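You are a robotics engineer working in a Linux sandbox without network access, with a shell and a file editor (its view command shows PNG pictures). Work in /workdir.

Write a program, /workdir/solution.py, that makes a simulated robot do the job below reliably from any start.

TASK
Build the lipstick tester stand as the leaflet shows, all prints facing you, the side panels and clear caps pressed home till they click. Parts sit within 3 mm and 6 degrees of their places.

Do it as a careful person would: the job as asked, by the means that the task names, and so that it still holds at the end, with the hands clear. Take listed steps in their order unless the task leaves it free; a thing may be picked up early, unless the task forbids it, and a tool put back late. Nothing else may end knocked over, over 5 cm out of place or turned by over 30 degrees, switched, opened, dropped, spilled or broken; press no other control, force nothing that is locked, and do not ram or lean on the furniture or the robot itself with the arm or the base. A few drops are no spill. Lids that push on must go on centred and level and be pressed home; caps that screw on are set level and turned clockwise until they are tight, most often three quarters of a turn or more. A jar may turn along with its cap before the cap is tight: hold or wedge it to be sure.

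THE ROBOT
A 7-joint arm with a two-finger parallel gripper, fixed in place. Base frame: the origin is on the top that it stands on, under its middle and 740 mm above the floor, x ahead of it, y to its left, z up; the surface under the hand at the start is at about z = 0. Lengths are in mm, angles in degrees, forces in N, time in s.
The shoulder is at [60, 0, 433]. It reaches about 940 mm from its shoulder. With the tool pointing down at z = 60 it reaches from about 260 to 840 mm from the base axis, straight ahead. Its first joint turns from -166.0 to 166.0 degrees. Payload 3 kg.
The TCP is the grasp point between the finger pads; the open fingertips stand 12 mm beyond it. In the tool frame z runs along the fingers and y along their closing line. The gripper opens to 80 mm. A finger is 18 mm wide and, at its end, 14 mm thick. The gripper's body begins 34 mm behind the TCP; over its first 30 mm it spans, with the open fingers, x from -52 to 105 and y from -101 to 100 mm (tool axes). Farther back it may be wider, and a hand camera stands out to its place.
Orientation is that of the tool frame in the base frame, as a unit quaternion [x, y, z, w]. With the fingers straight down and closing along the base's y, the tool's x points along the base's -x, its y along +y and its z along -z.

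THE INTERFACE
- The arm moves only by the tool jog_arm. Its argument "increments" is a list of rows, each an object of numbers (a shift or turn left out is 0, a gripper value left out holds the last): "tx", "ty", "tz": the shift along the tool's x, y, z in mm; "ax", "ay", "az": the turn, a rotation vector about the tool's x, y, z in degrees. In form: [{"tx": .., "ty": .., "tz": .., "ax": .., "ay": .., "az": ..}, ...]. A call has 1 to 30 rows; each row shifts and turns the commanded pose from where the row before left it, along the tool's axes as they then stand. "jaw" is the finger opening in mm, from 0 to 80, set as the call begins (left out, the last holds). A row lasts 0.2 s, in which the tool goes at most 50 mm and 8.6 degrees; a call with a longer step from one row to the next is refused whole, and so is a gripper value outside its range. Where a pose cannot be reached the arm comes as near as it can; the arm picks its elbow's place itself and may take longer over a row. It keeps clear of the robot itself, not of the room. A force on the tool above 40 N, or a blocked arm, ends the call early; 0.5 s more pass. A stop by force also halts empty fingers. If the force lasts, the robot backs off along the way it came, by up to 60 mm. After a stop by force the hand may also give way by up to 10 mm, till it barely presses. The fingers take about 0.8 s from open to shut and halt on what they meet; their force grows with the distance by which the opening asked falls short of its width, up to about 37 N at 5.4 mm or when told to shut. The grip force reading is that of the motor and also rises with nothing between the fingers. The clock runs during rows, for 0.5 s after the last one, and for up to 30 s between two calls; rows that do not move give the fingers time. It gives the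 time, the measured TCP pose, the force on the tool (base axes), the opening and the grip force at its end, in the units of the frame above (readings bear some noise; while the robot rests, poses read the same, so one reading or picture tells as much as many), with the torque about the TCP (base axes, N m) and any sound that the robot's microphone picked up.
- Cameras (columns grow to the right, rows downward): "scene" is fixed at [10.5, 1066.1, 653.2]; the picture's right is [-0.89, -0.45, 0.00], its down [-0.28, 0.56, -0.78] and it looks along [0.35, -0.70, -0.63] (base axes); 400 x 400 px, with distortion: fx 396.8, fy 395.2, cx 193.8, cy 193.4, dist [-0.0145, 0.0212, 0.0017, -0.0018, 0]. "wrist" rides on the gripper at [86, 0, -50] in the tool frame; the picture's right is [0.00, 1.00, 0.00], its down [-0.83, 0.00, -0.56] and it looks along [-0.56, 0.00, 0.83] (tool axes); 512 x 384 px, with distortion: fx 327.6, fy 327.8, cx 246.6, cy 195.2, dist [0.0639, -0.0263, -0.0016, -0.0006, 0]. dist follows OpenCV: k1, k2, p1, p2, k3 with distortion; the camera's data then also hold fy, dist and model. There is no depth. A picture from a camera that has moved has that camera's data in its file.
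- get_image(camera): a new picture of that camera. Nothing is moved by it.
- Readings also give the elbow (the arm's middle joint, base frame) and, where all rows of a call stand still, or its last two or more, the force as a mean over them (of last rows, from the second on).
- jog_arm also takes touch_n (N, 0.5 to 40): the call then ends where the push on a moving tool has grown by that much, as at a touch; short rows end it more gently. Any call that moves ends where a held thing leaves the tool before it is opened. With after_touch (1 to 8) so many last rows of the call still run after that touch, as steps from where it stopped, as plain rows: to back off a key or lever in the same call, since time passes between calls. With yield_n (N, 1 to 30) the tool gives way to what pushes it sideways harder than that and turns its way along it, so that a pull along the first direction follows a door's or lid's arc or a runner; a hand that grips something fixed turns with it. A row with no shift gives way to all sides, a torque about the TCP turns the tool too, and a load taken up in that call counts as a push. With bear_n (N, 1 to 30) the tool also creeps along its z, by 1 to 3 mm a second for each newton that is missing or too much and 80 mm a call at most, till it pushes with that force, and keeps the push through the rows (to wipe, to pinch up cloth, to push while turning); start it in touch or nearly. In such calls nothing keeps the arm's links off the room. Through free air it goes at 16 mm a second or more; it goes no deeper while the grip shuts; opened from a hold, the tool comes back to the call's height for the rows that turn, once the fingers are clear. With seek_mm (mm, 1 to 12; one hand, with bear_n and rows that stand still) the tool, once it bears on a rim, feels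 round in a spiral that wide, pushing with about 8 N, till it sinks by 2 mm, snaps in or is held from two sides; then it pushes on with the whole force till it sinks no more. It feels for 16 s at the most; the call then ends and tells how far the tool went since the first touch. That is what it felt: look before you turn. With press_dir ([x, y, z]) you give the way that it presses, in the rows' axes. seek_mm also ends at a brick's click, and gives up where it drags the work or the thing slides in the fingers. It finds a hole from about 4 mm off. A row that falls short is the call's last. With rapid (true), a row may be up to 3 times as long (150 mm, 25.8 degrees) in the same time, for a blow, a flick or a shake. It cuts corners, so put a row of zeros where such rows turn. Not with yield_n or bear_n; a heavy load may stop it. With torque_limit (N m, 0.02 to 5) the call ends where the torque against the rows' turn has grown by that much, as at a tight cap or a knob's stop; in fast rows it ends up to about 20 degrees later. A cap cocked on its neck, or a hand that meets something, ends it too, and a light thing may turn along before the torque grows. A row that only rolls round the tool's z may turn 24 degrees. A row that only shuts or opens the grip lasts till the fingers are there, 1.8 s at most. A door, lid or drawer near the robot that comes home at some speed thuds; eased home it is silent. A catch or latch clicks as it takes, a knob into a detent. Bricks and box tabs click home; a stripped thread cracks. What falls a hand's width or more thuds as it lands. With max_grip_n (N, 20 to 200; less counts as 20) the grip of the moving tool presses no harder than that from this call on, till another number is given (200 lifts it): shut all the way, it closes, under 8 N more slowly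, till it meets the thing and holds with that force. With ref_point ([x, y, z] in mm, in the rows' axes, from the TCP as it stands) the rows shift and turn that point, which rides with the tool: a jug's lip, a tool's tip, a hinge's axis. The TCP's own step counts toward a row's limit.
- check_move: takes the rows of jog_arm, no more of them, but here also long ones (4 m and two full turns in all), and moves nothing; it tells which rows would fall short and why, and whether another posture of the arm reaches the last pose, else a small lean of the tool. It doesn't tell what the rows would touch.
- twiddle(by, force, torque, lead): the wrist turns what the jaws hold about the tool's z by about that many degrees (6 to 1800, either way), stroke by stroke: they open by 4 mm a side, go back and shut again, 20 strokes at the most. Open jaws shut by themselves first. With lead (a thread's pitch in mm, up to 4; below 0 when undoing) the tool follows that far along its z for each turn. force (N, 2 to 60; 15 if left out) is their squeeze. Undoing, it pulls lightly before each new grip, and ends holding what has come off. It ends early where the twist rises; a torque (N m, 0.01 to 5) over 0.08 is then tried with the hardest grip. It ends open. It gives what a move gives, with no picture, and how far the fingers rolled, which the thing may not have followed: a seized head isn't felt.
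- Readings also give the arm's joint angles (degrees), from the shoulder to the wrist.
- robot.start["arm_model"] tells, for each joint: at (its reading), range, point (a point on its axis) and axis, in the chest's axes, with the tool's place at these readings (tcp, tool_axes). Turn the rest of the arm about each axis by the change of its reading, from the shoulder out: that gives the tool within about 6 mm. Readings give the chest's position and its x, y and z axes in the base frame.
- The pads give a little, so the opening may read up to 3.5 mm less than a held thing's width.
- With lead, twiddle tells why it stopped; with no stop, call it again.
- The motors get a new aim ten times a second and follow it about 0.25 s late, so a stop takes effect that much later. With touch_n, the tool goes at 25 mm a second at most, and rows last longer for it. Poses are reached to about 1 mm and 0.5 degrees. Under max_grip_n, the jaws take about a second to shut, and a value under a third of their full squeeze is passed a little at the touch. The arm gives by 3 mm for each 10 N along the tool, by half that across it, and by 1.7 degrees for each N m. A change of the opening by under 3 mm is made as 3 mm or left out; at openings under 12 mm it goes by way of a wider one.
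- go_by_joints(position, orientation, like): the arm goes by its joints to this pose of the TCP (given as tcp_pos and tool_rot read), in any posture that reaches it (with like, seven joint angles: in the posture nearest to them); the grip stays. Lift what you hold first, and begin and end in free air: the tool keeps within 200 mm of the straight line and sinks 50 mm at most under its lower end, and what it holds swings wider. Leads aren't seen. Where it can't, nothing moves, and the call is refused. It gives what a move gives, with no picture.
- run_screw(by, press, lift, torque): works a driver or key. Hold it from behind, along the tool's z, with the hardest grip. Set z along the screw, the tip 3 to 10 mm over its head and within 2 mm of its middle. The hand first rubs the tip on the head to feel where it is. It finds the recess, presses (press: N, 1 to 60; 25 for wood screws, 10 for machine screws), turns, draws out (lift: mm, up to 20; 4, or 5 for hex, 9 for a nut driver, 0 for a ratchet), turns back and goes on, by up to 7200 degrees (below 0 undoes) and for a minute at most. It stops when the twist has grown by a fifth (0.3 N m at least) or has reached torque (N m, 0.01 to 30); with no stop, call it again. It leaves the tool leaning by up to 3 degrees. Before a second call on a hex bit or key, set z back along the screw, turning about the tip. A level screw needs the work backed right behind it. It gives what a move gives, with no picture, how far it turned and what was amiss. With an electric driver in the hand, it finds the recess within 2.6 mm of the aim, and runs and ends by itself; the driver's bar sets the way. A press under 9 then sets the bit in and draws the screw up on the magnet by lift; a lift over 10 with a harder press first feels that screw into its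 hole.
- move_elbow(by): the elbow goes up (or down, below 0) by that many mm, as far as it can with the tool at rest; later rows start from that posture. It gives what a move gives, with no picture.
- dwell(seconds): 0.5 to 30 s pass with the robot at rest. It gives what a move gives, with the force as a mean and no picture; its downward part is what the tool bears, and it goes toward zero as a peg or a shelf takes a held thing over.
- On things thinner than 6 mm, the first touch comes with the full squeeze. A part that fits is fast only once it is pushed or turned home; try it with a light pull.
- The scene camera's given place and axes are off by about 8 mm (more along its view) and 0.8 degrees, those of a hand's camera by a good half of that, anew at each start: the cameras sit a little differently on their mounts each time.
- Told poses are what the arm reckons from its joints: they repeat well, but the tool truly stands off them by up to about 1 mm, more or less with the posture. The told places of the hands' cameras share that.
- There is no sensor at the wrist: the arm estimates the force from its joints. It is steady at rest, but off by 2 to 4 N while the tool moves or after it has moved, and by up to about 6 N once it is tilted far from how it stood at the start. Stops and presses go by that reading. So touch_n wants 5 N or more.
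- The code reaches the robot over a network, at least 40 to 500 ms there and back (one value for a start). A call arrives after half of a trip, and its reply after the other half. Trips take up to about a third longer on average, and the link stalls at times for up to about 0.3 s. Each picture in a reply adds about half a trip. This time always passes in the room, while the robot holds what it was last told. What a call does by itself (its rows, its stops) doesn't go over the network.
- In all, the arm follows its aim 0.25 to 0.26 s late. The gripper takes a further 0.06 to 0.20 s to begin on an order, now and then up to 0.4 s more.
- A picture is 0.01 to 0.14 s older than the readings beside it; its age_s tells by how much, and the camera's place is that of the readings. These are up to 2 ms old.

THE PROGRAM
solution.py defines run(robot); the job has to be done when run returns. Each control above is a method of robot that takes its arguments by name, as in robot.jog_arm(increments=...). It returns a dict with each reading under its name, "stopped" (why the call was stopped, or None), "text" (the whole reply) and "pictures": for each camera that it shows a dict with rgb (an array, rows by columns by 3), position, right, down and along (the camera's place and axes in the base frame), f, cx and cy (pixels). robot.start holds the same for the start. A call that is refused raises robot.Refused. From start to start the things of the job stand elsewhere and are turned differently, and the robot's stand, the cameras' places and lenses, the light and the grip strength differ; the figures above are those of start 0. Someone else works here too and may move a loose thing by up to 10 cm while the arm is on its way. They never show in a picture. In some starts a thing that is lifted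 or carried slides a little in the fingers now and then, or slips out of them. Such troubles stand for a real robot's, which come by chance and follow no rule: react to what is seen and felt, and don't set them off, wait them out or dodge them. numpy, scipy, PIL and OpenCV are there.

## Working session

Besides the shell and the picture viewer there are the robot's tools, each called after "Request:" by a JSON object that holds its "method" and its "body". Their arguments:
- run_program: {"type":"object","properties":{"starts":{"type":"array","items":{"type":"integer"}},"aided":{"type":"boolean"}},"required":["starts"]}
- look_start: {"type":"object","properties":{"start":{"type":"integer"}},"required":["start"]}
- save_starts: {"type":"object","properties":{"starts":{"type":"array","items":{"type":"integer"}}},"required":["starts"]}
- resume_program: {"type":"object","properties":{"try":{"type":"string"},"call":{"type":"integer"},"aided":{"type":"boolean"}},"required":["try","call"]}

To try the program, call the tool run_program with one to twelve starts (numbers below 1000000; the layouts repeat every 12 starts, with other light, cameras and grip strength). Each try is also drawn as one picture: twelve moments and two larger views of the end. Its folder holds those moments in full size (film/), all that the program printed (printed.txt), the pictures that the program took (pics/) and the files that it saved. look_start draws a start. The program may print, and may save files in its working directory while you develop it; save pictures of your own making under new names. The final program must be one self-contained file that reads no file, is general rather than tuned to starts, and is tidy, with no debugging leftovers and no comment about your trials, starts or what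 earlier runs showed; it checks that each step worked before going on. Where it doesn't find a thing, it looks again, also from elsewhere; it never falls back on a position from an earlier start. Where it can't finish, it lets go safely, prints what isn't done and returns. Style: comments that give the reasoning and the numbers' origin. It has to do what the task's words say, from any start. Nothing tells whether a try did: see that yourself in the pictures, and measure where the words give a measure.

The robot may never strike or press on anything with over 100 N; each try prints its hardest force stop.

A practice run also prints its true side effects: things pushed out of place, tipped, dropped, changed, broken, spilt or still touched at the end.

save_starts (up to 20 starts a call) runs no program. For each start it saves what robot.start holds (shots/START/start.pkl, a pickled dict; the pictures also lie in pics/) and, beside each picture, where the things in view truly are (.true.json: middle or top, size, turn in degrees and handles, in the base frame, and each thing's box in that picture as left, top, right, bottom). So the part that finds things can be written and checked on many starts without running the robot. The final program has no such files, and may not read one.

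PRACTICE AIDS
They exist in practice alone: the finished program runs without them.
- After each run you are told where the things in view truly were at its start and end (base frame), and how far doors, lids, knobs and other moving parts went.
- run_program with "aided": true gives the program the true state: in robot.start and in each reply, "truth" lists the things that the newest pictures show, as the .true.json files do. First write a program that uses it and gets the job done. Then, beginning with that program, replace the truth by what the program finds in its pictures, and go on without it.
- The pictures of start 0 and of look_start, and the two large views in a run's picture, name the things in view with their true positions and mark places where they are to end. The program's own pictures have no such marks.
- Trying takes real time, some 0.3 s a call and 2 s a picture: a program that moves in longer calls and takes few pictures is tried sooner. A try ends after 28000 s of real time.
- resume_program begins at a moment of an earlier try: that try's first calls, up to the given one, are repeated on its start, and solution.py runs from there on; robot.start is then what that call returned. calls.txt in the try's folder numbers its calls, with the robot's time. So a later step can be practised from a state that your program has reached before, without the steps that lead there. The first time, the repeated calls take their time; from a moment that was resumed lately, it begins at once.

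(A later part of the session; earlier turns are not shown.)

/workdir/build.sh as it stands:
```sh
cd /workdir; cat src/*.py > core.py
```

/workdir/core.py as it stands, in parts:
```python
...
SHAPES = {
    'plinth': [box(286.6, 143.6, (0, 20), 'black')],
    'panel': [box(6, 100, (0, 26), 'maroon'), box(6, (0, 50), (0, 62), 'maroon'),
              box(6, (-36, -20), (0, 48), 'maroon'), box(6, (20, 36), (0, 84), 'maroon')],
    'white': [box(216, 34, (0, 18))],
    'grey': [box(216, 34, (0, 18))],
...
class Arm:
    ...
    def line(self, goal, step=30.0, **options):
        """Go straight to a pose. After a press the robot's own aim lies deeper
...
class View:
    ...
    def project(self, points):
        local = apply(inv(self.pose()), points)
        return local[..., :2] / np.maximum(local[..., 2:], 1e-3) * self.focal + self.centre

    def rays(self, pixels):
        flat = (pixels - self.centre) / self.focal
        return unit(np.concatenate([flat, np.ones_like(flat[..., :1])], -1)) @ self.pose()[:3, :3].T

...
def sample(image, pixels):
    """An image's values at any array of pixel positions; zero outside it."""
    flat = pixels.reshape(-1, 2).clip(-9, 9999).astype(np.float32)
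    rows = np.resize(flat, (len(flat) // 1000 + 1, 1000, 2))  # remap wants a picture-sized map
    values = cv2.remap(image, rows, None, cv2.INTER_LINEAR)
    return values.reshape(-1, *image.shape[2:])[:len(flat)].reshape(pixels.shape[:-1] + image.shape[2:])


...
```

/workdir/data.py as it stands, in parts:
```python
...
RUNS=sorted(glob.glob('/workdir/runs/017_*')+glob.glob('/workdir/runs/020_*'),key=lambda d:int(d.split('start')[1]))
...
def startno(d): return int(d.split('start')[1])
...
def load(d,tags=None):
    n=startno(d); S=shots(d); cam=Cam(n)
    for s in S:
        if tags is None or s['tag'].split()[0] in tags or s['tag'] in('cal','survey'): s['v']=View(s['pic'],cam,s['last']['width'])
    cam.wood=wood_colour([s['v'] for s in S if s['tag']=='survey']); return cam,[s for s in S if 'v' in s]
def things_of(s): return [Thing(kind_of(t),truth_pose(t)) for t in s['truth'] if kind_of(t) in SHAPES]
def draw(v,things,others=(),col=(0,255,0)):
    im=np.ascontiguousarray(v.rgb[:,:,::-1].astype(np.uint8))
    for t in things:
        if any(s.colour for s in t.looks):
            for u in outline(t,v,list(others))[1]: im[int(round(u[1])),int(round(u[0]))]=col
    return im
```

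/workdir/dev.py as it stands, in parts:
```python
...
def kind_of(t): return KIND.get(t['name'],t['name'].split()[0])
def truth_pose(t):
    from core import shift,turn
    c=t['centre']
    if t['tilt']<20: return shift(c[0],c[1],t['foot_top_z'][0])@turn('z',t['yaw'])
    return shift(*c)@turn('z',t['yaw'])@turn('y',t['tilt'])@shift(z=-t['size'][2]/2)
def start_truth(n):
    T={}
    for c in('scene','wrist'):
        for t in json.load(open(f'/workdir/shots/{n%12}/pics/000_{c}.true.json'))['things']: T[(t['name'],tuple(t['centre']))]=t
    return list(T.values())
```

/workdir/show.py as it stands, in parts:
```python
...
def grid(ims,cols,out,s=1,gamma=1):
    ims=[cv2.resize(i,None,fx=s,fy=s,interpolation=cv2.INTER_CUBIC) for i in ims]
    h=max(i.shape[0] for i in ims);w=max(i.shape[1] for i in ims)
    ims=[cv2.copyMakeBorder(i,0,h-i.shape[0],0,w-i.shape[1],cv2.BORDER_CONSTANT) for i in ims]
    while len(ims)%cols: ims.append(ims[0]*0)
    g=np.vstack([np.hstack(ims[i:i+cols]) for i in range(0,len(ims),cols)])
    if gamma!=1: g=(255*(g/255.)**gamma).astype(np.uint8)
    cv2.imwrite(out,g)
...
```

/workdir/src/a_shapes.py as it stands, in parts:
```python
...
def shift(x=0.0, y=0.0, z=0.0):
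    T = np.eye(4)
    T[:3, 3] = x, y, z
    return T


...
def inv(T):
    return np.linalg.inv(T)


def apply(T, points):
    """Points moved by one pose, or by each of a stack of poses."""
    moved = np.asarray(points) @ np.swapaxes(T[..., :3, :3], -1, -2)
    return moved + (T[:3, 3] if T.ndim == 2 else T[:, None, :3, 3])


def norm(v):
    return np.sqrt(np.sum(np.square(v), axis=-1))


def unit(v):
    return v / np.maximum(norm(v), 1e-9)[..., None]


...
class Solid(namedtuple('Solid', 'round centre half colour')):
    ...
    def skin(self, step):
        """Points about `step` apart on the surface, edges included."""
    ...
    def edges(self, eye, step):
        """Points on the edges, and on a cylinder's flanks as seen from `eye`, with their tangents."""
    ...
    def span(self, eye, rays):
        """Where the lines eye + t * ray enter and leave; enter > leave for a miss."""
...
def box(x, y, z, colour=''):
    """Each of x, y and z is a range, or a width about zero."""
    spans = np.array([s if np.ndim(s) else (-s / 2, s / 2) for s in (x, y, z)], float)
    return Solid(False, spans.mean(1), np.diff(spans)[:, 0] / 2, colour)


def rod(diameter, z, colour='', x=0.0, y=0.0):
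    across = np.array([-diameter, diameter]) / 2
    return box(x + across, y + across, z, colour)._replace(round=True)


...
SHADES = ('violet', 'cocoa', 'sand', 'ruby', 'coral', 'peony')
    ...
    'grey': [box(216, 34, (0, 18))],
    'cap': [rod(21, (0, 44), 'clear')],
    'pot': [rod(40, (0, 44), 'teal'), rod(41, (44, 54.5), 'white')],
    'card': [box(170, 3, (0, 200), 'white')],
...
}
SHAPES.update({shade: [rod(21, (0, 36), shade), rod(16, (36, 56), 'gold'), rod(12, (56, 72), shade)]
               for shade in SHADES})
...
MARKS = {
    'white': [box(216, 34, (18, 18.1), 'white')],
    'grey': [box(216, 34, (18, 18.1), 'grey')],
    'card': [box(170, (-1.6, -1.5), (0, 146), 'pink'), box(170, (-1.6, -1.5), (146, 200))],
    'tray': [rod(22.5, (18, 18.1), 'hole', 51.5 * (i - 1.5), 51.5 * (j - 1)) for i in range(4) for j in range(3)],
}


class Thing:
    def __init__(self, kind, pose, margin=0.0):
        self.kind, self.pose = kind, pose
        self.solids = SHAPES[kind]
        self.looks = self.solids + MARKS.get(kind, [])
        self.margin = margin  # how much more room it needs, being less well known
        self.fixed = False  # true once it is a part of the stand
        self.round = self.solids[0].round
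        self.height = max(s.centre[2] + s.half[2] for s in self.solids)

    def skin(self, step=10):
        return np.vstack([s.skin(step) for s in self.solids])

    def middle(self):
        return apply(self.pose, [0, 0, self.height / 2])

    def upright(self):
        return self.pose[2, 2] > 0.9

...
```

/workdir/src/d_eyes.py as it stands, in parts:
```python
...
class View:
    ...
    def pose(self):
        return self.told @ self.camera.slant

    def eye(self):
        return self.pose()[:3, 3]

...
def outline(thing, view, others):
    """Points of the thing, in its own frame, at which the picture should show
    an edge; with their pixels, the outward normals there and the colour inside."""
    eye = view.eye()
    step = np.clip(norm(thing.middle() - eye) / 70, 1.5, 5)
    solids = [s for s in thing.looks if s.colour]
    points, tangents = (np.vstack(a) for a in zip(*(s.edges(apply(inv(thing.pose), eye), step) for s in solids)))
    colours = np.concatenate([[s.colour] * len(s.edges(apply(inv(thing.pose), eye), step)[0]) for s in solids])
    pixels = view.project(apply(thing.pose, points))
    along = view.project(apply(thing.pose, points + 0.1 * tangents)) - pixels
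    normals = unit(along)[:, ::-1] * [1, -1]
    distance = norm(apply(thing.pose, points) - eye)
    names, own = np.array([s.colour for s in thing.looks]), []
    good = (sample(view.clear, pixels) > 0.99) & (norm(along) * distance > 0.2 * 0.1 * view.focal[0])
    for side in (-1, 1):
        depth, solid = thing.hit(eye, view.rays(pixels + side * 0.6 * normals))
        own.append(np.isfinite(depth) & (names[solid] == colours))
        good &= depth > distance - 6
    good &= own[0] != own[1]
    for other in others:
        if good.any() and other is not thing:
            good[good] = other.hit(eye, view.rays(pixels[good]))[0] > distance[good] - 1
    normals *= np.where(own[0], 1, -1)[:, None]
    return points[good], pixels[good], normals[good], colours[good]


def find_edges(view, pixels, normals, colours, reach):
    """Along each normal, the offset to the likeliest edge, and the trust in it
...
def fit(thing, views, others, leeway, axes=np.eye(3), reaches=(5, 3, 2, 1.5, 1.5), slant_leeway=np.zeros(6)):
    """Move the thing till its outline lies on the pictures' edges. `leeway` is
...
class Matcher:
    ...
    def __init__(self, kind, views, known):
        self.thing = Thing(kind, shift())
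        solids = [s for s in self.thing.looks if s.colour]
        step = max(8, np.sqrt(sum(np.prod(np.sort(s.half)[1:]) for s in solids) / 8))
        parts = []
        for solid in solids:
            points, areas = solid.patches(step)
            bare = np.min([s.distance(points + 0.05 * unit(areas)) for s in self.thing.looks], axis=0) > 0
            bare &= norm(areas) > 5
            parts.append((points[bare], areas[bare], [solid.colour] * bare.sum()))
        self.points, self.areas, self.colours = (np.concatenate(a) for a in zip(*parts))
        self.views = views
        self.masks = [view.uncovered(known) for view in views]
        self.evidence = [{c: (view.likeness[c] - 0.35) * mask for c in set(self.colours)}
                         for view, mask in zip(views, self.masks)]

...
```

View /workdir/v/a.png

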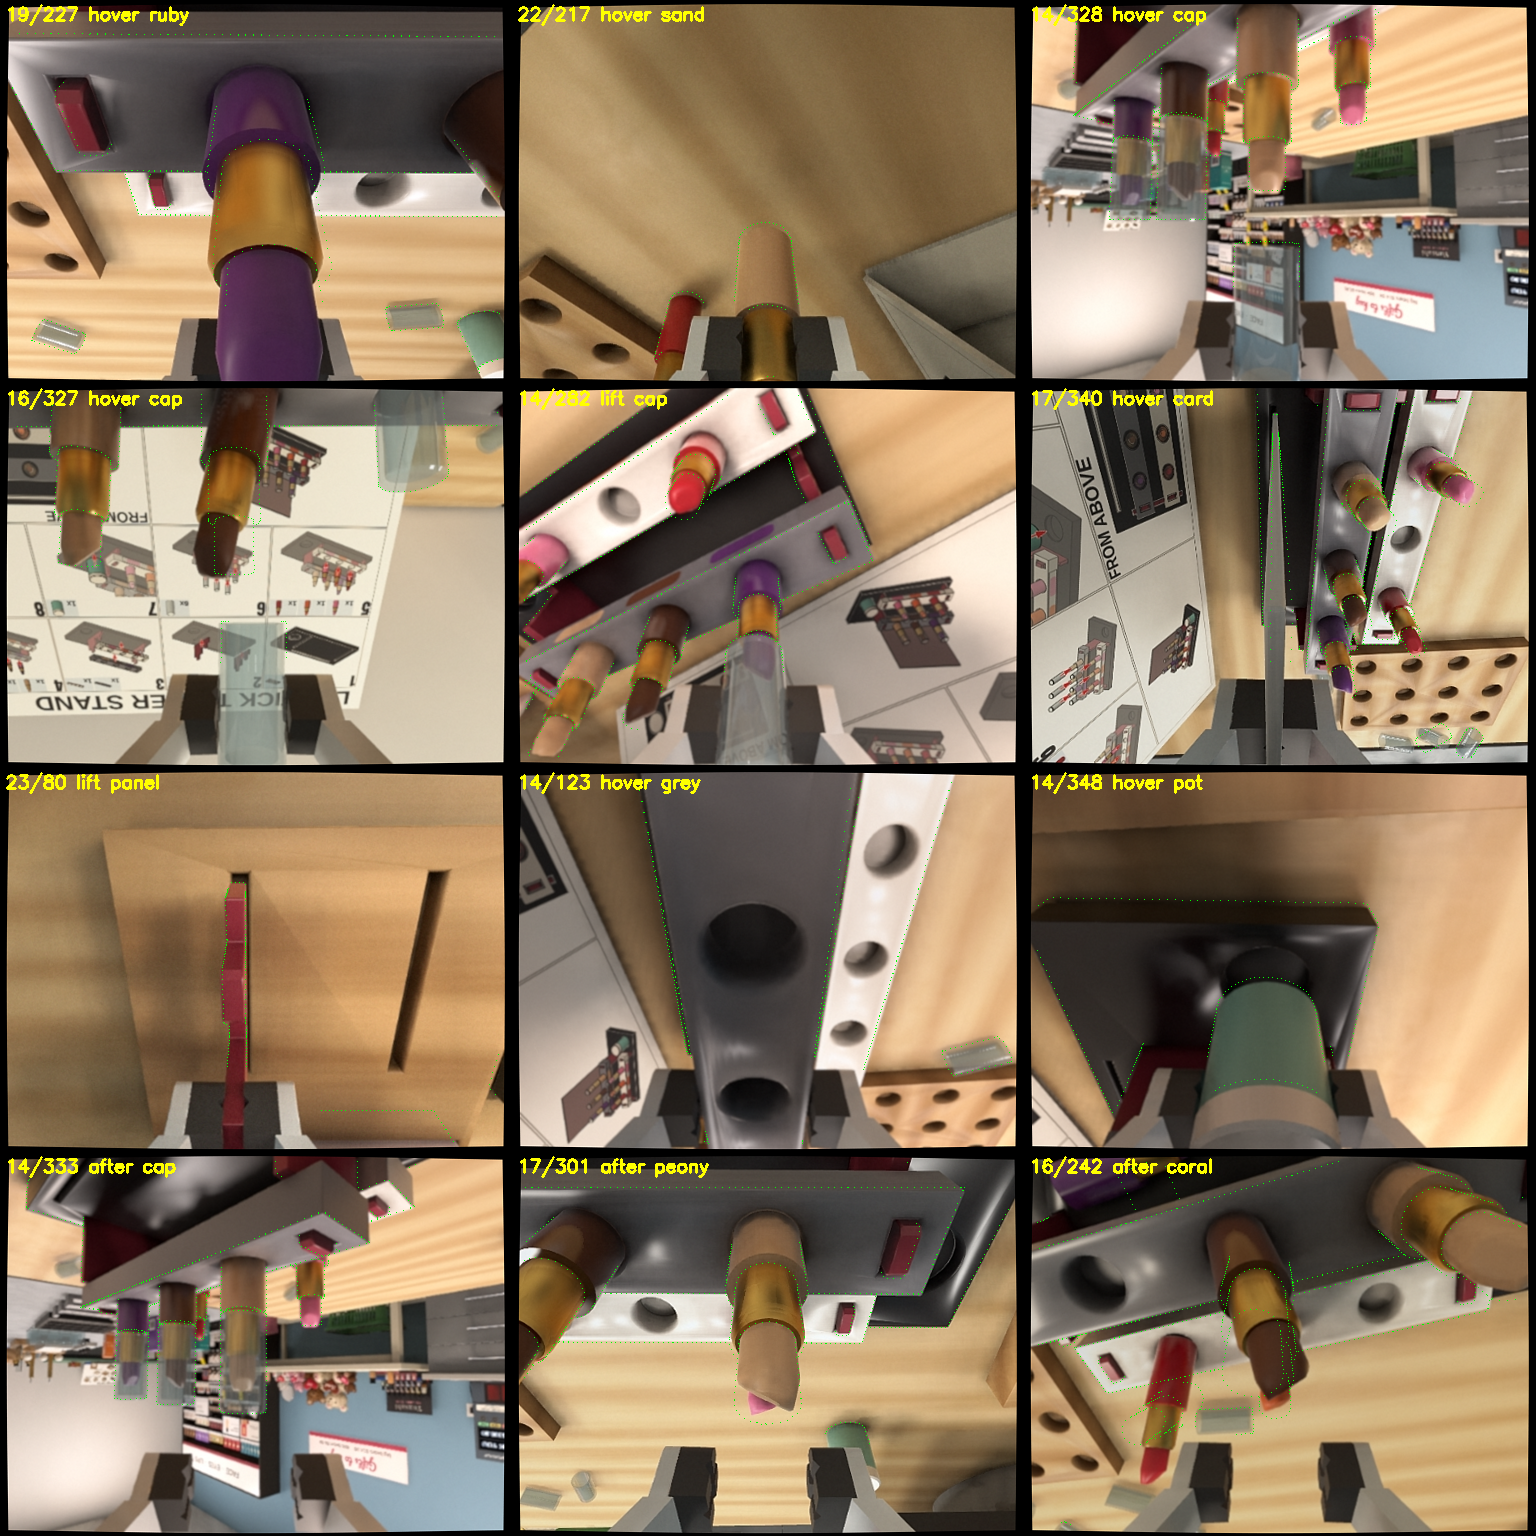

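```bash
cd /workdir && python - <<'E'
s=open('src/a_shapes.py').read()
s=s.replace("""    'white': [box(216, 34, (18, 18.1), 'white')],
    'grey': [box(216, 34, (18, 18.1), 'grey')],
""","")
s=s.replace("""for j in range(3)],
}
""","""for j in range(3)],
}
MARKS.update({bar: [box(216, 34, (18, 18.1), bar)] + [rod(22.4, (18.1, 18.2), 'hole', x) for x in (-54, 0, 54)]
              for bar in ('white', 'grey')})
MARKS.update({shade: [rod(12.2, (65, 76), 'any')] for shade in SHADES})  # the tip is cut aslant
""")
s=s.replace("self.looks = self.solids + MARKS.get(kind, [])\n","self.looks = self.solids + MARKS.get(kind, [])\n        self.coloured = [s for s in self.looks if s.colour not in ('', 'any')]\n")
open('src/a_shapes.py','w').write(s)
s=open('src/d_eyes.py').read()
s=s.replace("""    solids = [s for s in thing.looks if s.colour]
    points, tangents = (np.vstack(a) for a in zip(*(s.edges(apply(inv(thing.pose), eye), step) for s in solids)))
    colours = np.concatenate([[s.colour] * len(s.edges(apply(inv(thing.pose), eye), step)[0]) for s in solids])
""","""    edges = [s.edges(apply(inv(thing.pose), eye), step) for s in thing.coloured]
    points, tangents = (np.vstack(a) for a in zip(*edges))
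    colours = np.repeat([s.colour for s in thing.coloured], [len(p) for p, _ in edges])
""")
s=s.replace("""        own.append(np.isfinite(depth) & (names[solid] == colours))
        good &= depth > distance - 6
""","""        seen = np.where(np.isfinite(depth), names[solid], '')
        own.append(seen == colours)
        good &= (depth > distance - 6) & (seen != 'any')
""")
s=s.replace("solids = [s for s in self.thing.looks if s.colour]","solids = self.thing.coloured")
open('src/d_eyes.py','w').write(s)
E
sh build.sh; sed -i 's/if any(s.colour for s in t.looks)/if t.coloured/' data.py
cat > t10.py <<'E'
# mean outward residual (mm) per edge group, after a fit
from data import *; import sys
R={}
for d in RUNS:
    cam,S=load(d,('look','pre'))
    for s in S:
        if ' ' not in s['tag']: continue
        tag,k=s['tag'].split(); v=s['v']; th=things_of(s); tool=v.told@inv(cam.in_tool)
        c=[t for t in th if t.kind==k]
        if not c or (k=='cap' and tag!='pre'): continue
        t=min(c,key=lambda t:norm(t.middle()-apply(tool,[0,0,{'pre':65,'look':90}.get(tag,10)])))
        g='lip' if k in SHADES else k; oth=th+[Thing('rack',x.pose@shift(0,-107,-4)) for x in th if x.kind=='card']
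        T0=t.pose.copy(); q=fit(t,[v],oth,np.array([4,4,0,0,0,0 if t.round and t.upright() else 5]))
        p,u,n,c=outline(t,v,oth)
        if len(p)<10: continue
        o,w=find_edges(v,u,n,c,2.5); o=o*norm(apply(t.pose,p)-v.eye())/v.focal[0]
        for pp,oo,ww,cc in zip(p,o,w,c):
            cc='shade' if cc in SHADES else cc
            if t.round: z=[z for s_ in t.coloured for z in(s_.centre[2]-s_.half[2],s_.centre[2]+s_.half[2]) if abs(z-pp[2])<.01]; key=(round(2*norm(pp[:2]),1),z[0] if z else -1, 'near' if z and pp[:2]@apply(inv(t.pose),v.eye())[:2]>0 else 'far' if z else '')
            elif g=='panel': key=[('z',z) for z in(26,48,62,84) if abs(pp[2]-z)<.01 and abs(pp[0])<2.9]+[('y',y) for y in(-50,-36,-20,0,20,36,50) if abs(pp[1]-y)<.01 and abs(pp[0])<2.9]; key=tuple(key) or ('side',)
            elif cc=='hole': key=('hole',)
            else: key=('end' if abs(abs(pp[0])-t.solids[0].half[0])<.01 else f'side{pp[2]:.0f}',)
            R.setdefault((g,cc)+key,[]).append((oo,ww))
for k in sorted(R,key=str):
    x=np.array(R[k])
    if len(x)>25: y=x[x[:,1]>.12,0]; print(k,len(x),'trust',x[:,1].mean().round(2),np.percentile(y,[25,50,75]) if len(y) else '')
E
python t10.py
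```

```text
('cap', np.str_('clear'), np.float64(21.0), -1, '') 1214 trust 0.46 [-0.45 -0.21 -0.09]
('cap', np.str_('clear'), np.float64(21.0), np.float64(0.0), 'far') 66 trust 0.47 [-0.82 -0.51 -0.13]
('cap', np.str_('clear'), np.float64(21.0), np.float64(0.0), 'near') 414 trust 0.5 [-0.26 -0.14 -0.06]
('cap', np.str_('clear'), np.float64(21.0), np.float64(44.0), 'far') 41 trust 0.23 [-0.66 -0.29  0.01]
('cap', np.str_('clear'), np.float64(21.0), np.float64(44.0), 'near') 380 trust 0.39 [-0.67 -0.38 -0.15]
('card', np.str_('pink'), 'end') 505 trust 0.68 [-0.25  0.2   0.9 ]
('card', np.str_('pink'), 'side146') 370 trust 0.71 [-0.56 -0.4  -0.13]
('card', np.str_('white'), 'end') 994 trust 0.64 [-0.7  -0.08  0.48]
('card', np.str_('white'), 'side200') 1500 trust 0.78 [-0.21 -0.06  0.06]
('grey', np.str_('grey'), 'end') 884 trust 0.55 [-0.3   0.    0.23]
('grey', np.str_('grey'), 'side18') 6566 trust 0.72 [-0.22 -0.1  -0.  ]
('grey', np.str_('hole'), 'hole') 3640 trust 0.58 [-0.36 -0.02  0.35]
('lip', 'shade', np.float64(12.0), -1, '') 672 trust 0.73 [-0.12 -0.03  0.06]
('lip', 'shade', np.float64(12.0), np.float64(56.0), 'far') 89 trust 0.69 [-0.11  0.03  0.16]
('lip', 'shade', np.float64(12.0), np.float64(56.0), 'near') 1109 trust 0.73 [0.02 0.11 0.24]
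('lip', 'shade', np.float64(21.0), -1, '') 3329 trust 0.49 [-0.54 -0.3  -0.05]
('lip', 'shade', np.float64(21.0), np.float64(0.0), 'near') 1735 trust 0.49 [-0.25 -0.14 -0.06]
('lip', 'shade', np.float64(21.0), np.float64(36.0), 'far') 723 trust 0.45 [-0.16 -0.08 -0.  ]
('lip', 'shade', np.float64(21.0), np.float64(36.0), 'near') 455 trust 0.58 [-0.06  0.01  0.07]
('lip', np.str_('gold'), np.float64(16.0), -1, '') 2153 trust 0.72 [-0.22 -0.08 -0.  ]
('lip', np.str_('gold'), np.float64(16.0), np.float64(36.0), 'far') 45 trust 0.63 [-0.23 -0.08  0.02]
('lip', np.str_('gold'), np.float64(16.0), np.float64(36.0), 'near') 1438 trust 0.56 [-0.14  0.01  0.12]
('lip', np.str_('gold'), np.float64(16.0), np.float64(56.0), 'far') 553 trust 0.18 [-0.96 -0.8  -0.6 ]
('lip', np.str_('gold'), np.float64(16.0), np.float64(56.0), 'near') 332 trust 0.44 [-0.39 -0.15  0.05]
('panel', np.str_('maroon'), 'side') 5283 trust 0.5 [-0.17 -0.05  0.09]
('panel', np.str_('maroon'), ('z', 26), ('y', -50)) 33 trust 0.32 [-0.41 -0.21  0.28]
('panel', np.str_('maroon'), ('z', 48), ('y', -36)) 47 trust 0.38 [-1.2  -0.62 -0.26]
('panel', np.str_('maroon'), ('z', 62), ('y', 0)) 28 trust 0.32 [-0.54 -0.32 -0.24]
('panel', np.str_('maroon'), ('z', 84), ('y', 36)) 84 trust 0.56 [-0.55 -0.11 -0.05]
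('pot', np.str_('teal'), np.float64(40.0), -1, '') 252 trust 0.59 [-0.03  0.06  0.15]
('pot', np.str_('teal'), np.float64(40.0), np.float64(0.0), 'near') 404 trust 0.67 [-0.52 -0.36 -0.22]
('pot', np.str_('white'), np.float64(41.0), -1, '') 154 trust 0.74 [-0.08  0.03  0.11]
('pot', np.str_('white'), np.float64(41.0), np.float64(44.0), 'near') 441 trust 0.56 [-0.1  -0.02  0.05]
('pot', np.str_('white'), np.float64(41.0), np.float64(54.5), 'far') 598 trust 0.83 [-0.83 -0.6  -0.27]
('pot', np.str_('white'), np.float64(41.0), np.float64(54.5), 'near') 207 trust 0.8 [-0.27 -0.11  0.02]
('white', np.str_('hole'), 'hole') 4581 trust 0.57 [-0.49 -0.11  0.25]
('white', np.str_('white'), 'end') 937 trust 0.82 [-0.1   0.06  0.31]
('white', np.str_('white'), 'side18') 8124 trust 0.77 [-0.08  0.02  0.12]
```

```bash
cd /workdir && python - <<'E'
s=open('src/a_shapes.py').read()
s=s.replace("rod(21, (0, 36), shade), rod(16, (36, 56), 'gold')","rod(20.6, (0, 36), shade), rod(15.9, (36, 56), 'gold')").replace("rod(40, (0, 44), 'teal'), rod(41, (44, 54.5), 'white')","rod(40, (0.3, 44), 'teal'), rod(41, (44, 54), 'white')").replace("[rod(21, (0, 44), 'clear')]","[rod(20.7, (0, 43.8), 'clear')]").replace("(0, 146), 'pink'), box(170, (-1.6, -1.5), (146, 200))","(0, 145), 'pink'), box(170, (-1.6, -1.5), (145, 200))")
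open('src/a_shapes.py','w').write(s)
E
sh build.sh; python - <<'E'
from data import *; from show import grid
ims=[]
for d in RUNS:
    cam,S=load(d,()); P=truth_pose([t for t in S[0]['truth'] if kind_of(t)=='plinth'][0])
    g=np.stack(np.meshgrid(np.arange(-600,700,2.6),np.arange(400,-560,-2.6),[0]),-1)[:,:,0]; W=apply(P,g); acc=0;ws=0
    for s in S:
        if s['tag']=='survey':
            v=s['v']; u=v.project(W); w=sample(v.clear,u)*(unit(v.eye()-W)[...,2])**40; acc=acc+sample(v.rgb,u)*w[...,None]; ws=ws+w
    im=(acc/(ws[...,None]+1e-20)).clip(0,255).astype(np.uint8)[:,:,::-1].copy()
    for x in range(-600,700,100):
        for y in range(-500,400,100): cv2.circle(im,(int((x+600)/2.6),int((400-y)/2.6)),1+2*(x==0 and y==0),(0,255,0),-1)
    cv2.putText(im,str(startno(d)%12),(5,20),0,.6,(0,255,255),2); ims.append(im)
grid(ims,3,'v/a.png')
E
```

```text
(no output)
```

View /workdir/v/a.png

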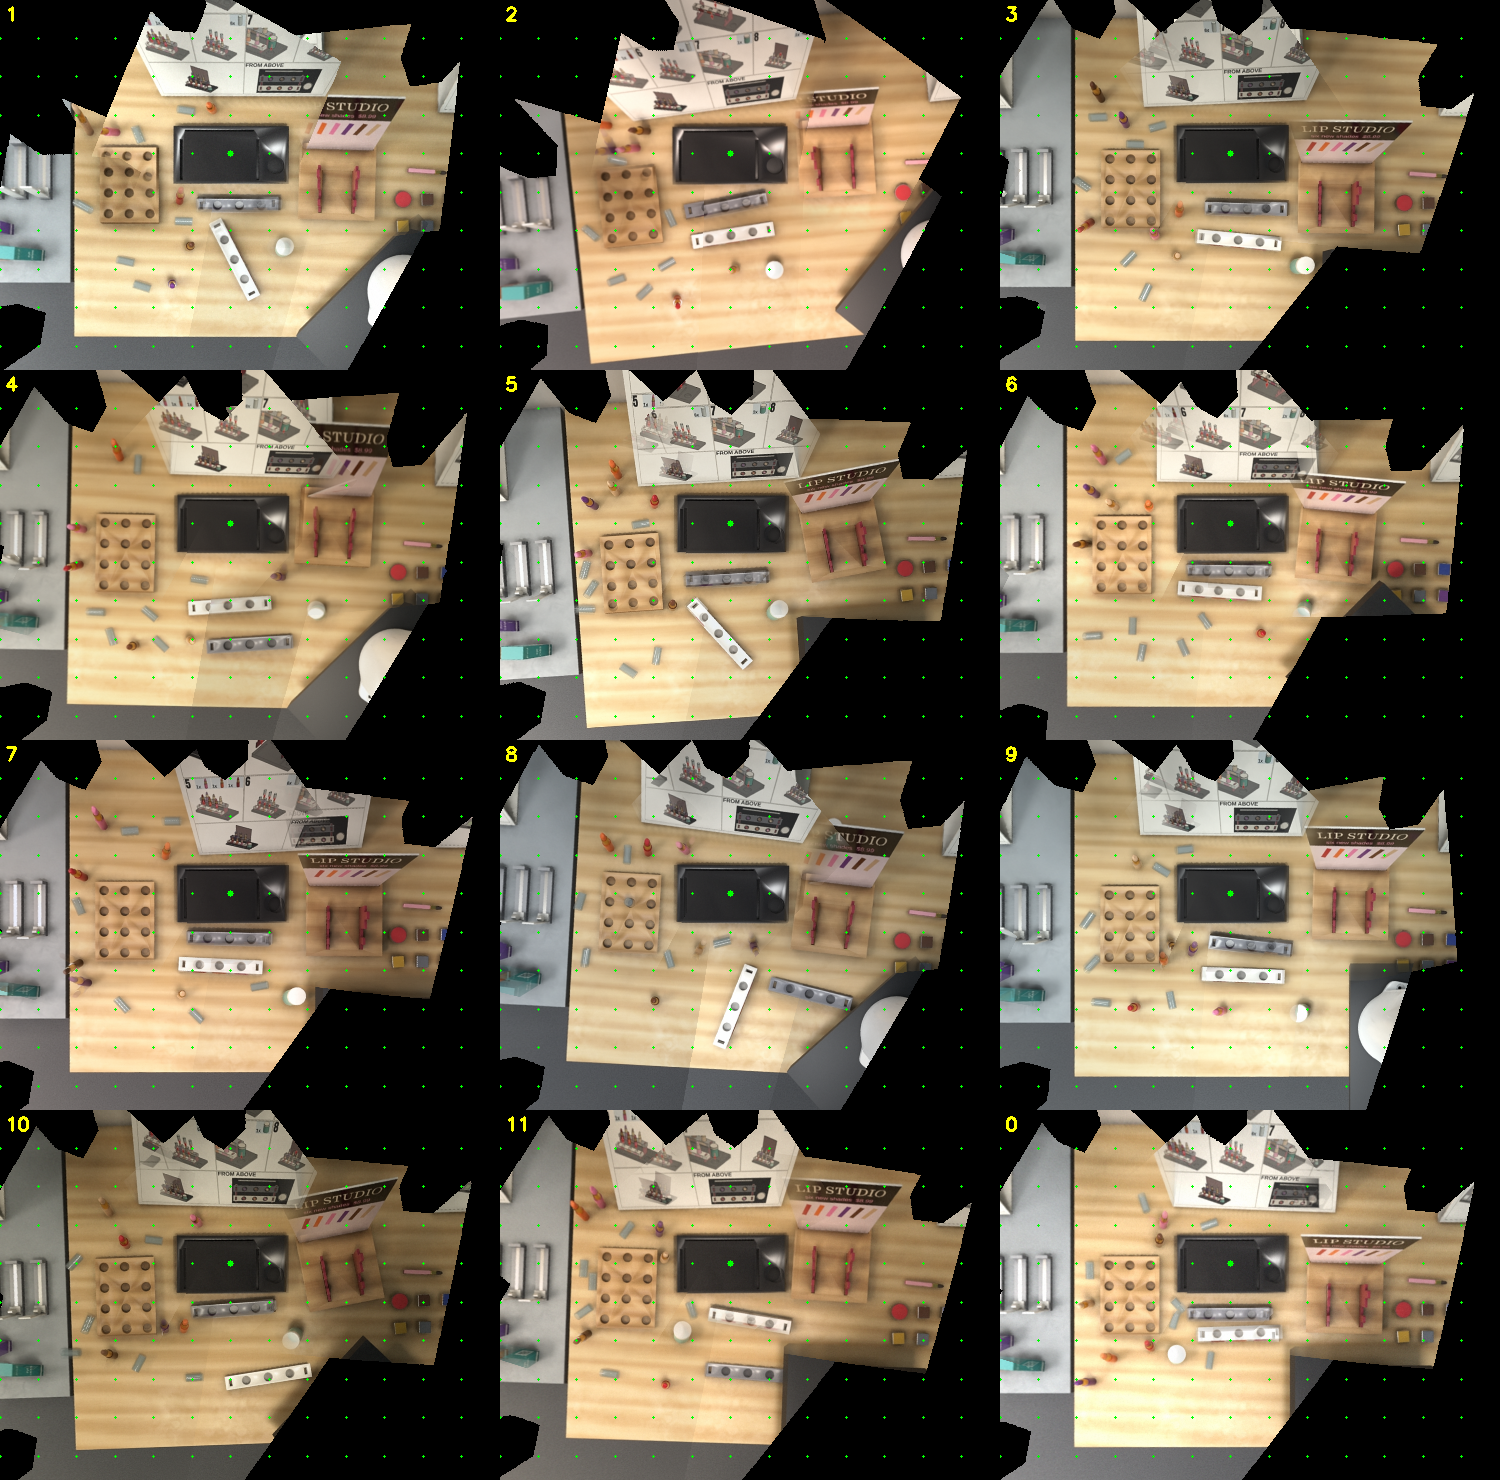

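```bash
cd /workdir && python - <<'E'
from data import *; from show import grid
ims=[]
for d in (RUNS[1],RUNS[3],RUNS[4],RUNS[6]):
    cam,S=load(d,('look','pre','lift')); P=truth_pose([t for t in S[0]['truth'] if kind_of(t)=='plinth'][0])
    pt=apply(P,[-520,-250,0]); c=[s for s in S if sample(s['v'].clear,s['v'].project(apply(P,[[-500,-250,0],[-520,-250,80],[-450,-200,0]]))).min()>0]
    c.sort(key=lambda s:s['v'].eye()[2])
    for s in [c[0],c[len(c)//2],c[-1]]:
        v=s['v']; im=draw(v,[])
        for x in(-400,-450,-500,-550):
            for y in range(-300,201,100):
                a=apply(P,[[x,y,0],[x,y,100]])
                if apply(inv(v.pose()),a)[:,2].min()>30:
                    u=v.project(a).round().astype(int).tolist(); cv2.circle(im,u[0],2,(0,255,0),-1)
                    if x==-500: cv2.line(im,u[0],u[1],(0,0,255))
        cv2.putText(im,f"{startno(d)} {apply(inv(P),v.eye()).round()}",(5,20),0,.6,(0,255,255),2); ims.append(im)
grid(ims,3,'v/a.png')
E
```

```text
(no output)
```

View /workdir/v/a.png

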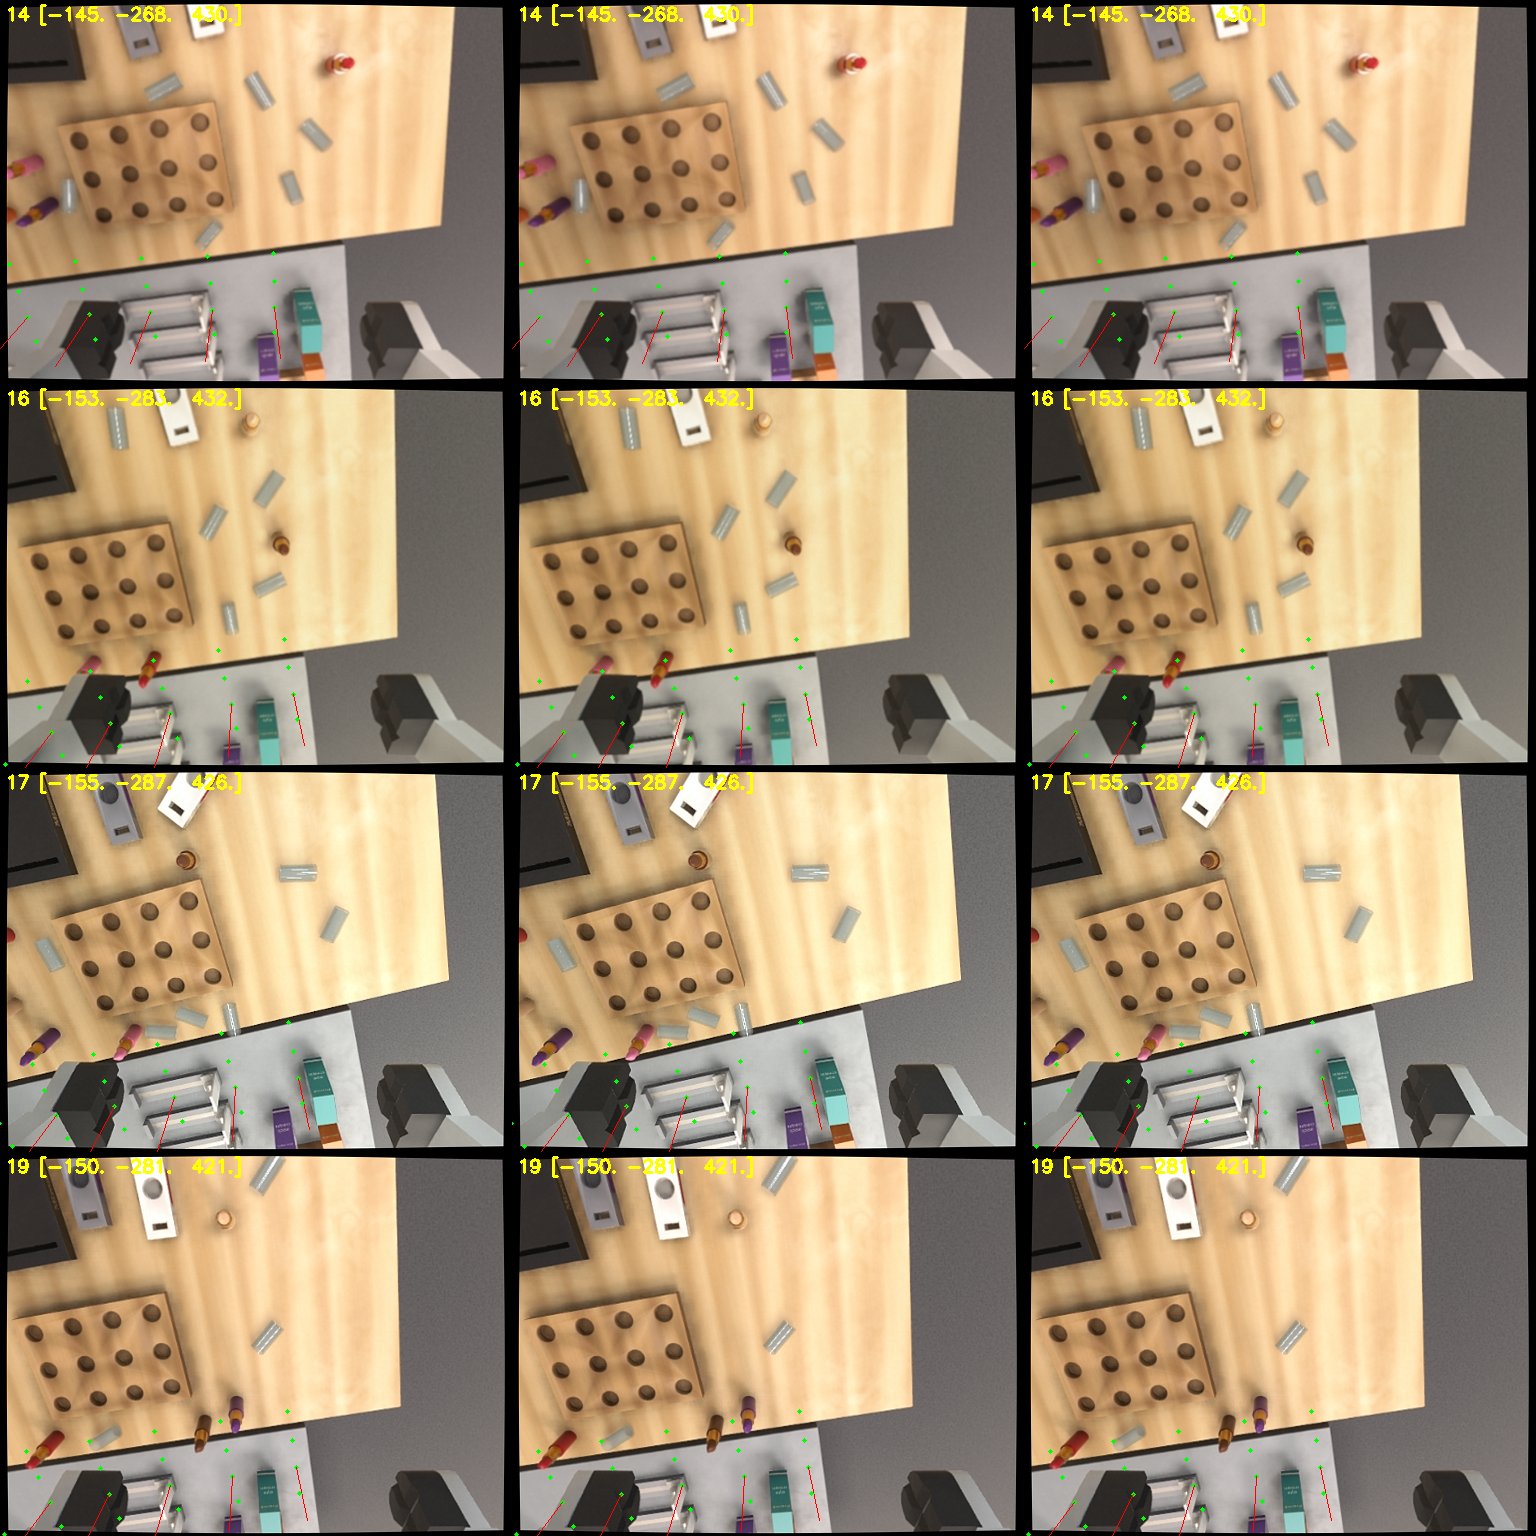

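```bash
cd /workdir && cat runs/017_*/steps.txt runs/020_*/steps.txt | grep -v "touch -[0-9.]* ->" | grep -v "touch [0-2]\.[0-9] ->" | awk '{$1="";print}' | sort | cut -c1-130 | head -90; cat runs/017_*/steps.txt runs/020_*/steps.txt | wc -l
```

```text
 card touch 10.0 bear -1.7 -> (array([ 0.3, -0. , -2. ]), 0)
 card touch 10.7 bear 10.1 seek -2.1 -> (array([ 1. , -0.5, -2. ]), 1)
 card touch 10.9 bear 9.5 seek -2.3 -> (array([-1.5, 2. , -2. ]), 1)
 card touch 9.3 bear 8.4 seek -3.0 -> (array([-0.5, 2. , -2. ]), 1)
 card touch 9.5 bear -2.5 -> (array([ 3.4, -2.7, -2. ]), 3)
 card touch 9.6 bear 8.8 seek -2.7 -> (array([-0.8, -0.2, -2. ]), 0)
 cocoa touch 12.1 bear -0.8 -> (array([0.2, 0.5, 1.5]), 0)
 cocoa touch 12.4 bear 0.3 -> (array([-0.5, 0.5, 1.5]), 0)
 coral
 grey
 grey touch 23.1 bear 3.5 seek 3.0 -> (array([-1.8, 1.5, 0. ]), 0) plinth moved
 grey touch 8.1 bear 0.6 -> (array([-0.4, 0.7, 0. ]), 0)
 panel touch 0.9 press -0.3 snap -> (array([-1.1, -0. , 0. ]), 0)
 panel touch 1.2 press -0.1 snap -> (array([-0.9, 0.5, 0. ]), 0)
 panel touch 1.3 press -0.0 snap -> (array([0. , 0.7, 0. ]), 0)
 panel touch 1.5 press 0.3 snap -> (array([-0.1, 0.5, 0. ]), 0)
 panel touch 1.6 press 0.5 snap -> (array([-0.8, 0.9, 0. ]), 0)
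 panel touch 10.1 bear 0.9 press -0.3 snap -> (array([-1.2, -0. , 0. ]), 0)
 panel touch 10.7 bear 10.0 seek 0.1 press -0.0 None -> (array([ 0.2, -0.1, 0. ]), 0)
 panel touch 10.8 bear 1.4 press 0.4 snap -> (array([-0.5, -0.1, 0. ]), 0)
 panel touch 10.9 bear 0.7 press 0.7 None -> (array([-0.5, 1.5, 0. ]), 0)
 panel touch 11.0 bear 10.9 seek 0.6 press 0.5 None -> (array([-0.5, 0.5, 0. ]), 0)
 panel touch 11.2 bear 10.8 seek 0.5 press 0.1 None -> (array([-0.5, 0.4, 1. ]), 2)
 panel touch 11.3 bear 11.0 seek 0.1 press -0.0 None -> (array([-0.5, 0.5, 0. ]), 0)
 panel touch 11.9 bear 11.1 seek 1.7 press 0.2 snap -> (array([-1.2, 0.5, 0. ]), 0)
 panel touch 12.5 bear 12.3 seek 7.3 press 7.2 None -> (array([-0.5, -2.5, 6. ]), 7)
 panel touch 9.6 bear 9.2 seek -0.4 press -0.5 None -> (array([-1.5, -0.5, 0. ]), 0)
 panel touch 9.8 bear 9.6 seek -0.4 press -0.4 None -> (array([-1.5, -0.5, 0. ]), 0)
 peony touch 11.8 bear -0.1 -> (array([-0.5, -0.5, 1.5]), 0)
 peony touch 12.0 bear -1.2 -> (array([-0.5, 0.5, 1.5]), 0)
 peony touch 12.0 bear 0.1 -> (array([-0.5, 1.5, 2.5]), 0)
 peony touch 12.3 bear -0.7 -> (array([-0.8, -0.3, 1.5]), 0)
 peony touch 12.7 bear 0.4 -> (array([-1. , 0.1, 1.5]), 0)
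 pot
 pot
 pot
 pot touch 5.5 bear -2.0 -> (array([-0.4, 0.1, -2.2]), 0)
 pot touch 5.9 bear -2.3 -> (array([-0.8, 0.4, -2.2]), 0)
 ruby
 ruby touch 10.9 bear -0.7 -> (array([0.5, 0.5, 1.5]), 0)
 sand touch 11.0 bear -0.4 -> (array([ 0.4, -0.3, 1.5]), 0)
 sand touch 12.4 bear -0.4 -> (array([-0.5, 0.5, 2.5]), 0)
 sand touch 12.5 bear 11.8 seek 0.1 -> (array([-0.5, -0.5, 1.5]), 0)
 white
 white touch 18.9 bear 0.2 -> (array([-0.7, 0.4, 0. ]), 0)
 white touch 19.3 bear -0.2 -> (array([-0.6, 0.8, 0. ]), 0)
 white touch 19.6 bear -0.4 -> (array([-1.2, -0.1, 0. ]), 0)
 white touch 19.8 bear -0.1 -> (array([-0.5, -0.1, 0. ]), 0)
 white touch 20.3 bear 0.4 -> (array([-0.5, 0.5, 0. ]), 0)
 white touch 8.8 bear 4.6 seek 0.6 -> (array([-1.5, 0.5, 1. ]), 1)
96cat: 'runs/017_*/steps.txt': No such file or directory
cat: 'runs/017_*/steps.txt': No such file or directory
```

```bash
cd /workdir && cat > t11.py <<'E'
from data import *
DISC=np.array([(0,0,0)]+[(r*np.cos(a),r*np.sin(a),0) for r in(3,6) for a in np.arange(8)*np.pi/4])
rows=[];bars=[]
for d in RUNS:
    cam,S=load(d,('look','pre')); T0=[tuple(t['centre']) for t in start_truth(startno(d))]+[tuple(t['centre']) for s in S[:11] for t in s['truth']]
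    for s in S:
        v=s['v']; th=things_of(s); tones=None
        for t,x in zip(th,[x for x in s['truth'] if kind_of(x) in SHAPES]):
            if t.kind not in('cap','white','grey') or tuple(x['centre']) not in T0: continue
            dist=norm(t.middle()-v.eye())
            if dist>330 and t.kind=='cap' or sample(v.clear,v.project(t.middle()[None]))[0]<1: continue
            q=fit(t,[v],th,np.array([4,4,0,0,0,0 if t.round and t.upright() else 5]))
            if q<.15: continue
            tones=np.dstack(v.tones()) if tones is None else tones
            f=lambda p:np.median(sample(tones,v.project(apply(t.pose,p))),0)
            e=unit(apply(inv(t.pose),v.eye())-[0,0,t.height/2])
            if t.kind=='cap':
                m=f(DISC+[0,0,22]); rows.append(np.r_[startno(d),s['n'],dist,e[2],t.upright(),(f(DISC)-m)[1],(f(DISC+[0,0,43.8])-m)[1],m[1]])
            else:
                y=17*np.sign(e[1]); P=lambda xs:np.array([(x,y,9) for x in xs])
                if sample(v.clear,v.project(apply(t.pose,P([-60,0,60])))).min()<1: continue
                c=[norm((f(P(x+np.arange(-10,11,5)))-f(P([x-28,x-26,x+26,x+28])))[1:]) for x in(-55,0,55)]
                bars.append(np.r_[t.kind=='grey',e[1],dist,np.median(c),np.mean(c)])
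R=np.array(rows); R=R[np.argsort(R[:,3])]
for lo,hi in((-1,-.6),(-.6,-.4),(-.4,-.2),(-.2,.2),(.2,.4),(.4,.6),(.6,1)):
    x=R[(R[:,3]>lo)&(R[:,3]<hi)&(R[:,4]==0)]
    if len(x): print(lo,hi,len(x),'mouth',np.percentile(x[:,5],[0,10,50,100]),'top',np.percentile(x[:,6],[0,50,90,100]),'diff',np.percentile(x[:,5]-x[:,6],[0,10,50]))
print(R[R[:,4]==1])
B=np.array(bars)
for g in(0,1):
  for lo,hi in((-1,-.45),(-.45,-.3),(-.3,-.15),(.15,.3),(.3,1)):
    x=B[(B[:,0]==g)&(B[:,1]>lo)&(B[:,1]<hi)]
    if len(x): print(g,lo,hi,len(x),np.percentile(x[:,3],[0,10,50,90,100]),np.percentile(x[:,4],[0,10,50,90,100]))
E
python t11.py
```

```text
-1 -0.6 7 mouth [0.06 0.08 0.1  0.1 ] top [0.02 0.04 0.15 0.29] diff [-0.2  -0.07  0.05]
-0.6 -0.4 16 mouth [0.06 0.08 0.1  0.12] top [0.01 0.06 0.07 0.07] diff [-0.01  0.01  0.04]
-0.4 -0.2 26 mouth [0.08 0.1  0.13 0.32] top [0.05 0.09 0.12 0.25] diff [-0.16  0.    0.04]
-0.2 0.2 56 mouth [0.07 0.09 0.11 0.34] top [0.09 0.17 0.18 0.26] diff [-0.14 -0.08 -0.06]
0.2 0.4 22 mouth [0.07 0.08 0.11 0.33] top [0.01 0.2  0.26 0.29] diff [-0.16 -0.16 -0.09]
0.4 0.6 12 mouth [0.03 0.06 0.11 0.28] top [0.04 0.11 0.17 0.18] diff [-0.1  -0.09 -0.02]
0.6 1 19 mouth [0.08 0.08 0.1  0.28] top [0.02 0.05 0.07 0.08] diff [0.02 0.03 0.05]
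[[ 20.   232.   231.33   0.54   1.     0.21  -0.09  -0.15]]
0 -1 -0.45 3 [0.57 0.61 0.8  0.83 0.84] [0.55 0.59 0.76 0.81 0.82]
0 -0.45 -0.3 3 [0.47 0.47 0.48 0.65 0.7 ] [0.44 0.44 0.46 0.62 0.66]
0 -0.3 -0.15 11 [0.09 0.09 0.19 0.25 0.26] [0.09 0.09 0.19 0.25 0.26]
0 0.15 0.3 7 [0.   0.01 0.01 0.01 0.02] [0.01 0.01 0.01 0.02 0.02]
0 0.3 1 22 [0.   0.   0.01 0.01 0.01] [0.   0.   0.01 0.01 0.05]
1 -1 -0.45 4 [0.34 0.36 0.43 0.48 0.48] [0.36 0.38 0.45 0.49 0.49]
1 -0.45 -0.3 17 [0.18 0.2  0.28 0.43 0.55] [0.19 0.22 0.31 0.38 0.52]
1 -0.3 -0.15 3 [0.1  0.11 0.15 0.19 0.2 ] [0.13 0.13 0.14 0.22 0.24]
1 0.15 0.3 14 [0.   0.01 0.01 0.02 0.02] [0.   0.01 0.01 0.02 0.02]
1 0.3 1 34 [0.   0.   0.01 0.02 0.03] [0.   0.01 0.01 0.02 0.04]
```

```bash
cd /workdir && cat > t12.py <<'E'
from data import *; from show import grid
out=[]
for d in RUNS:
    cam,S=load(d,('look','pre')); T0=[tuple(t['centre']) for t in start_truth(startno(d))]+[tuple(t['centre']) for s in S[:11] for t in s['truth']]
    for s in S:
        v=s['v']; th=things_of(s); tones=None
        for t,x in zip(th,[x for x in s['truth'] if kind_of(x) in SHAPES]):
            if t.kind!='cap' or tuple(x['centre']) not in T0: continue
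            dist=norm(t.middle()-v.eye())
            if dist>330 or sample(v.clear,v.project(apply(t.pose,t.skin()))).min()<1: continue
            q=fit(t,[v],th,np.array([4,4,0,0,0,0 if t.round and t.upright() else 5]))
            if q<.2: continue
            tones=np.dstack(v.tones()) if tones is None else tones
            eye=apply(inv(t.pose),v.eye()); w=unit(eye-[0,0,22]); a=unit(Z-w*w[2]); b=np.cross(w,a)
            g=np.stack(np.meshgrid(np.arange(-30,30,.5),np.arange(-15,15,.5)),-1); P=np.array([0,0,22])+g[...,:1]*a+g[...,1:]*b
            out.append(dict(st=startno(d),n=s['n'],eye=eye,ez=w[2],dist=dist,up=t.upright(),P=P,T=sample(tones,v.project(apply(t.pose,P)))))
pickle.dump(out,open('caps.pkl','wb'))
E
python t12.py; cat > t13.py <<'E'
from data import *; from show import grid
C=pickle.load(open('caps.pkl','rb')); ims=[]
def layers(eye,rays,r=8.6,top=41.):
    o,c=rod(20.7,(0,43.8)),rod(2*r,(-.01,top)); a,b=o.span(eye,rays); e,l=c.span(eye,rays)
    z=lambda t:eye[2]+t*rays[...,2]
    return (a<b)*1.+((e<l)&(z(e)>0)&(z(l)>0))
col=lambda x:cv2.applyColorMap((255*np.clip(-x/.32,0,1)).astype(np.uint8),cv2.COLORMAP_JET)
for ez in(-.7,-.55,-.4,-.2,0,.2,.4,.55,.7):
    c=sorted([c for c in C if not c['up']],key=lambda c:abs(c['ez']-ez)+c['dist']/4000)[:4]
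    ims+=[col(x['T'][...,1]) for x in c]; x=c[0]; ims.append(col(-.14*layers(x['eye'],x['P']-x['eye'])))
grid(ims,5,'v/a.png',2)
E
python t13.py
```

```text
(no output)
```

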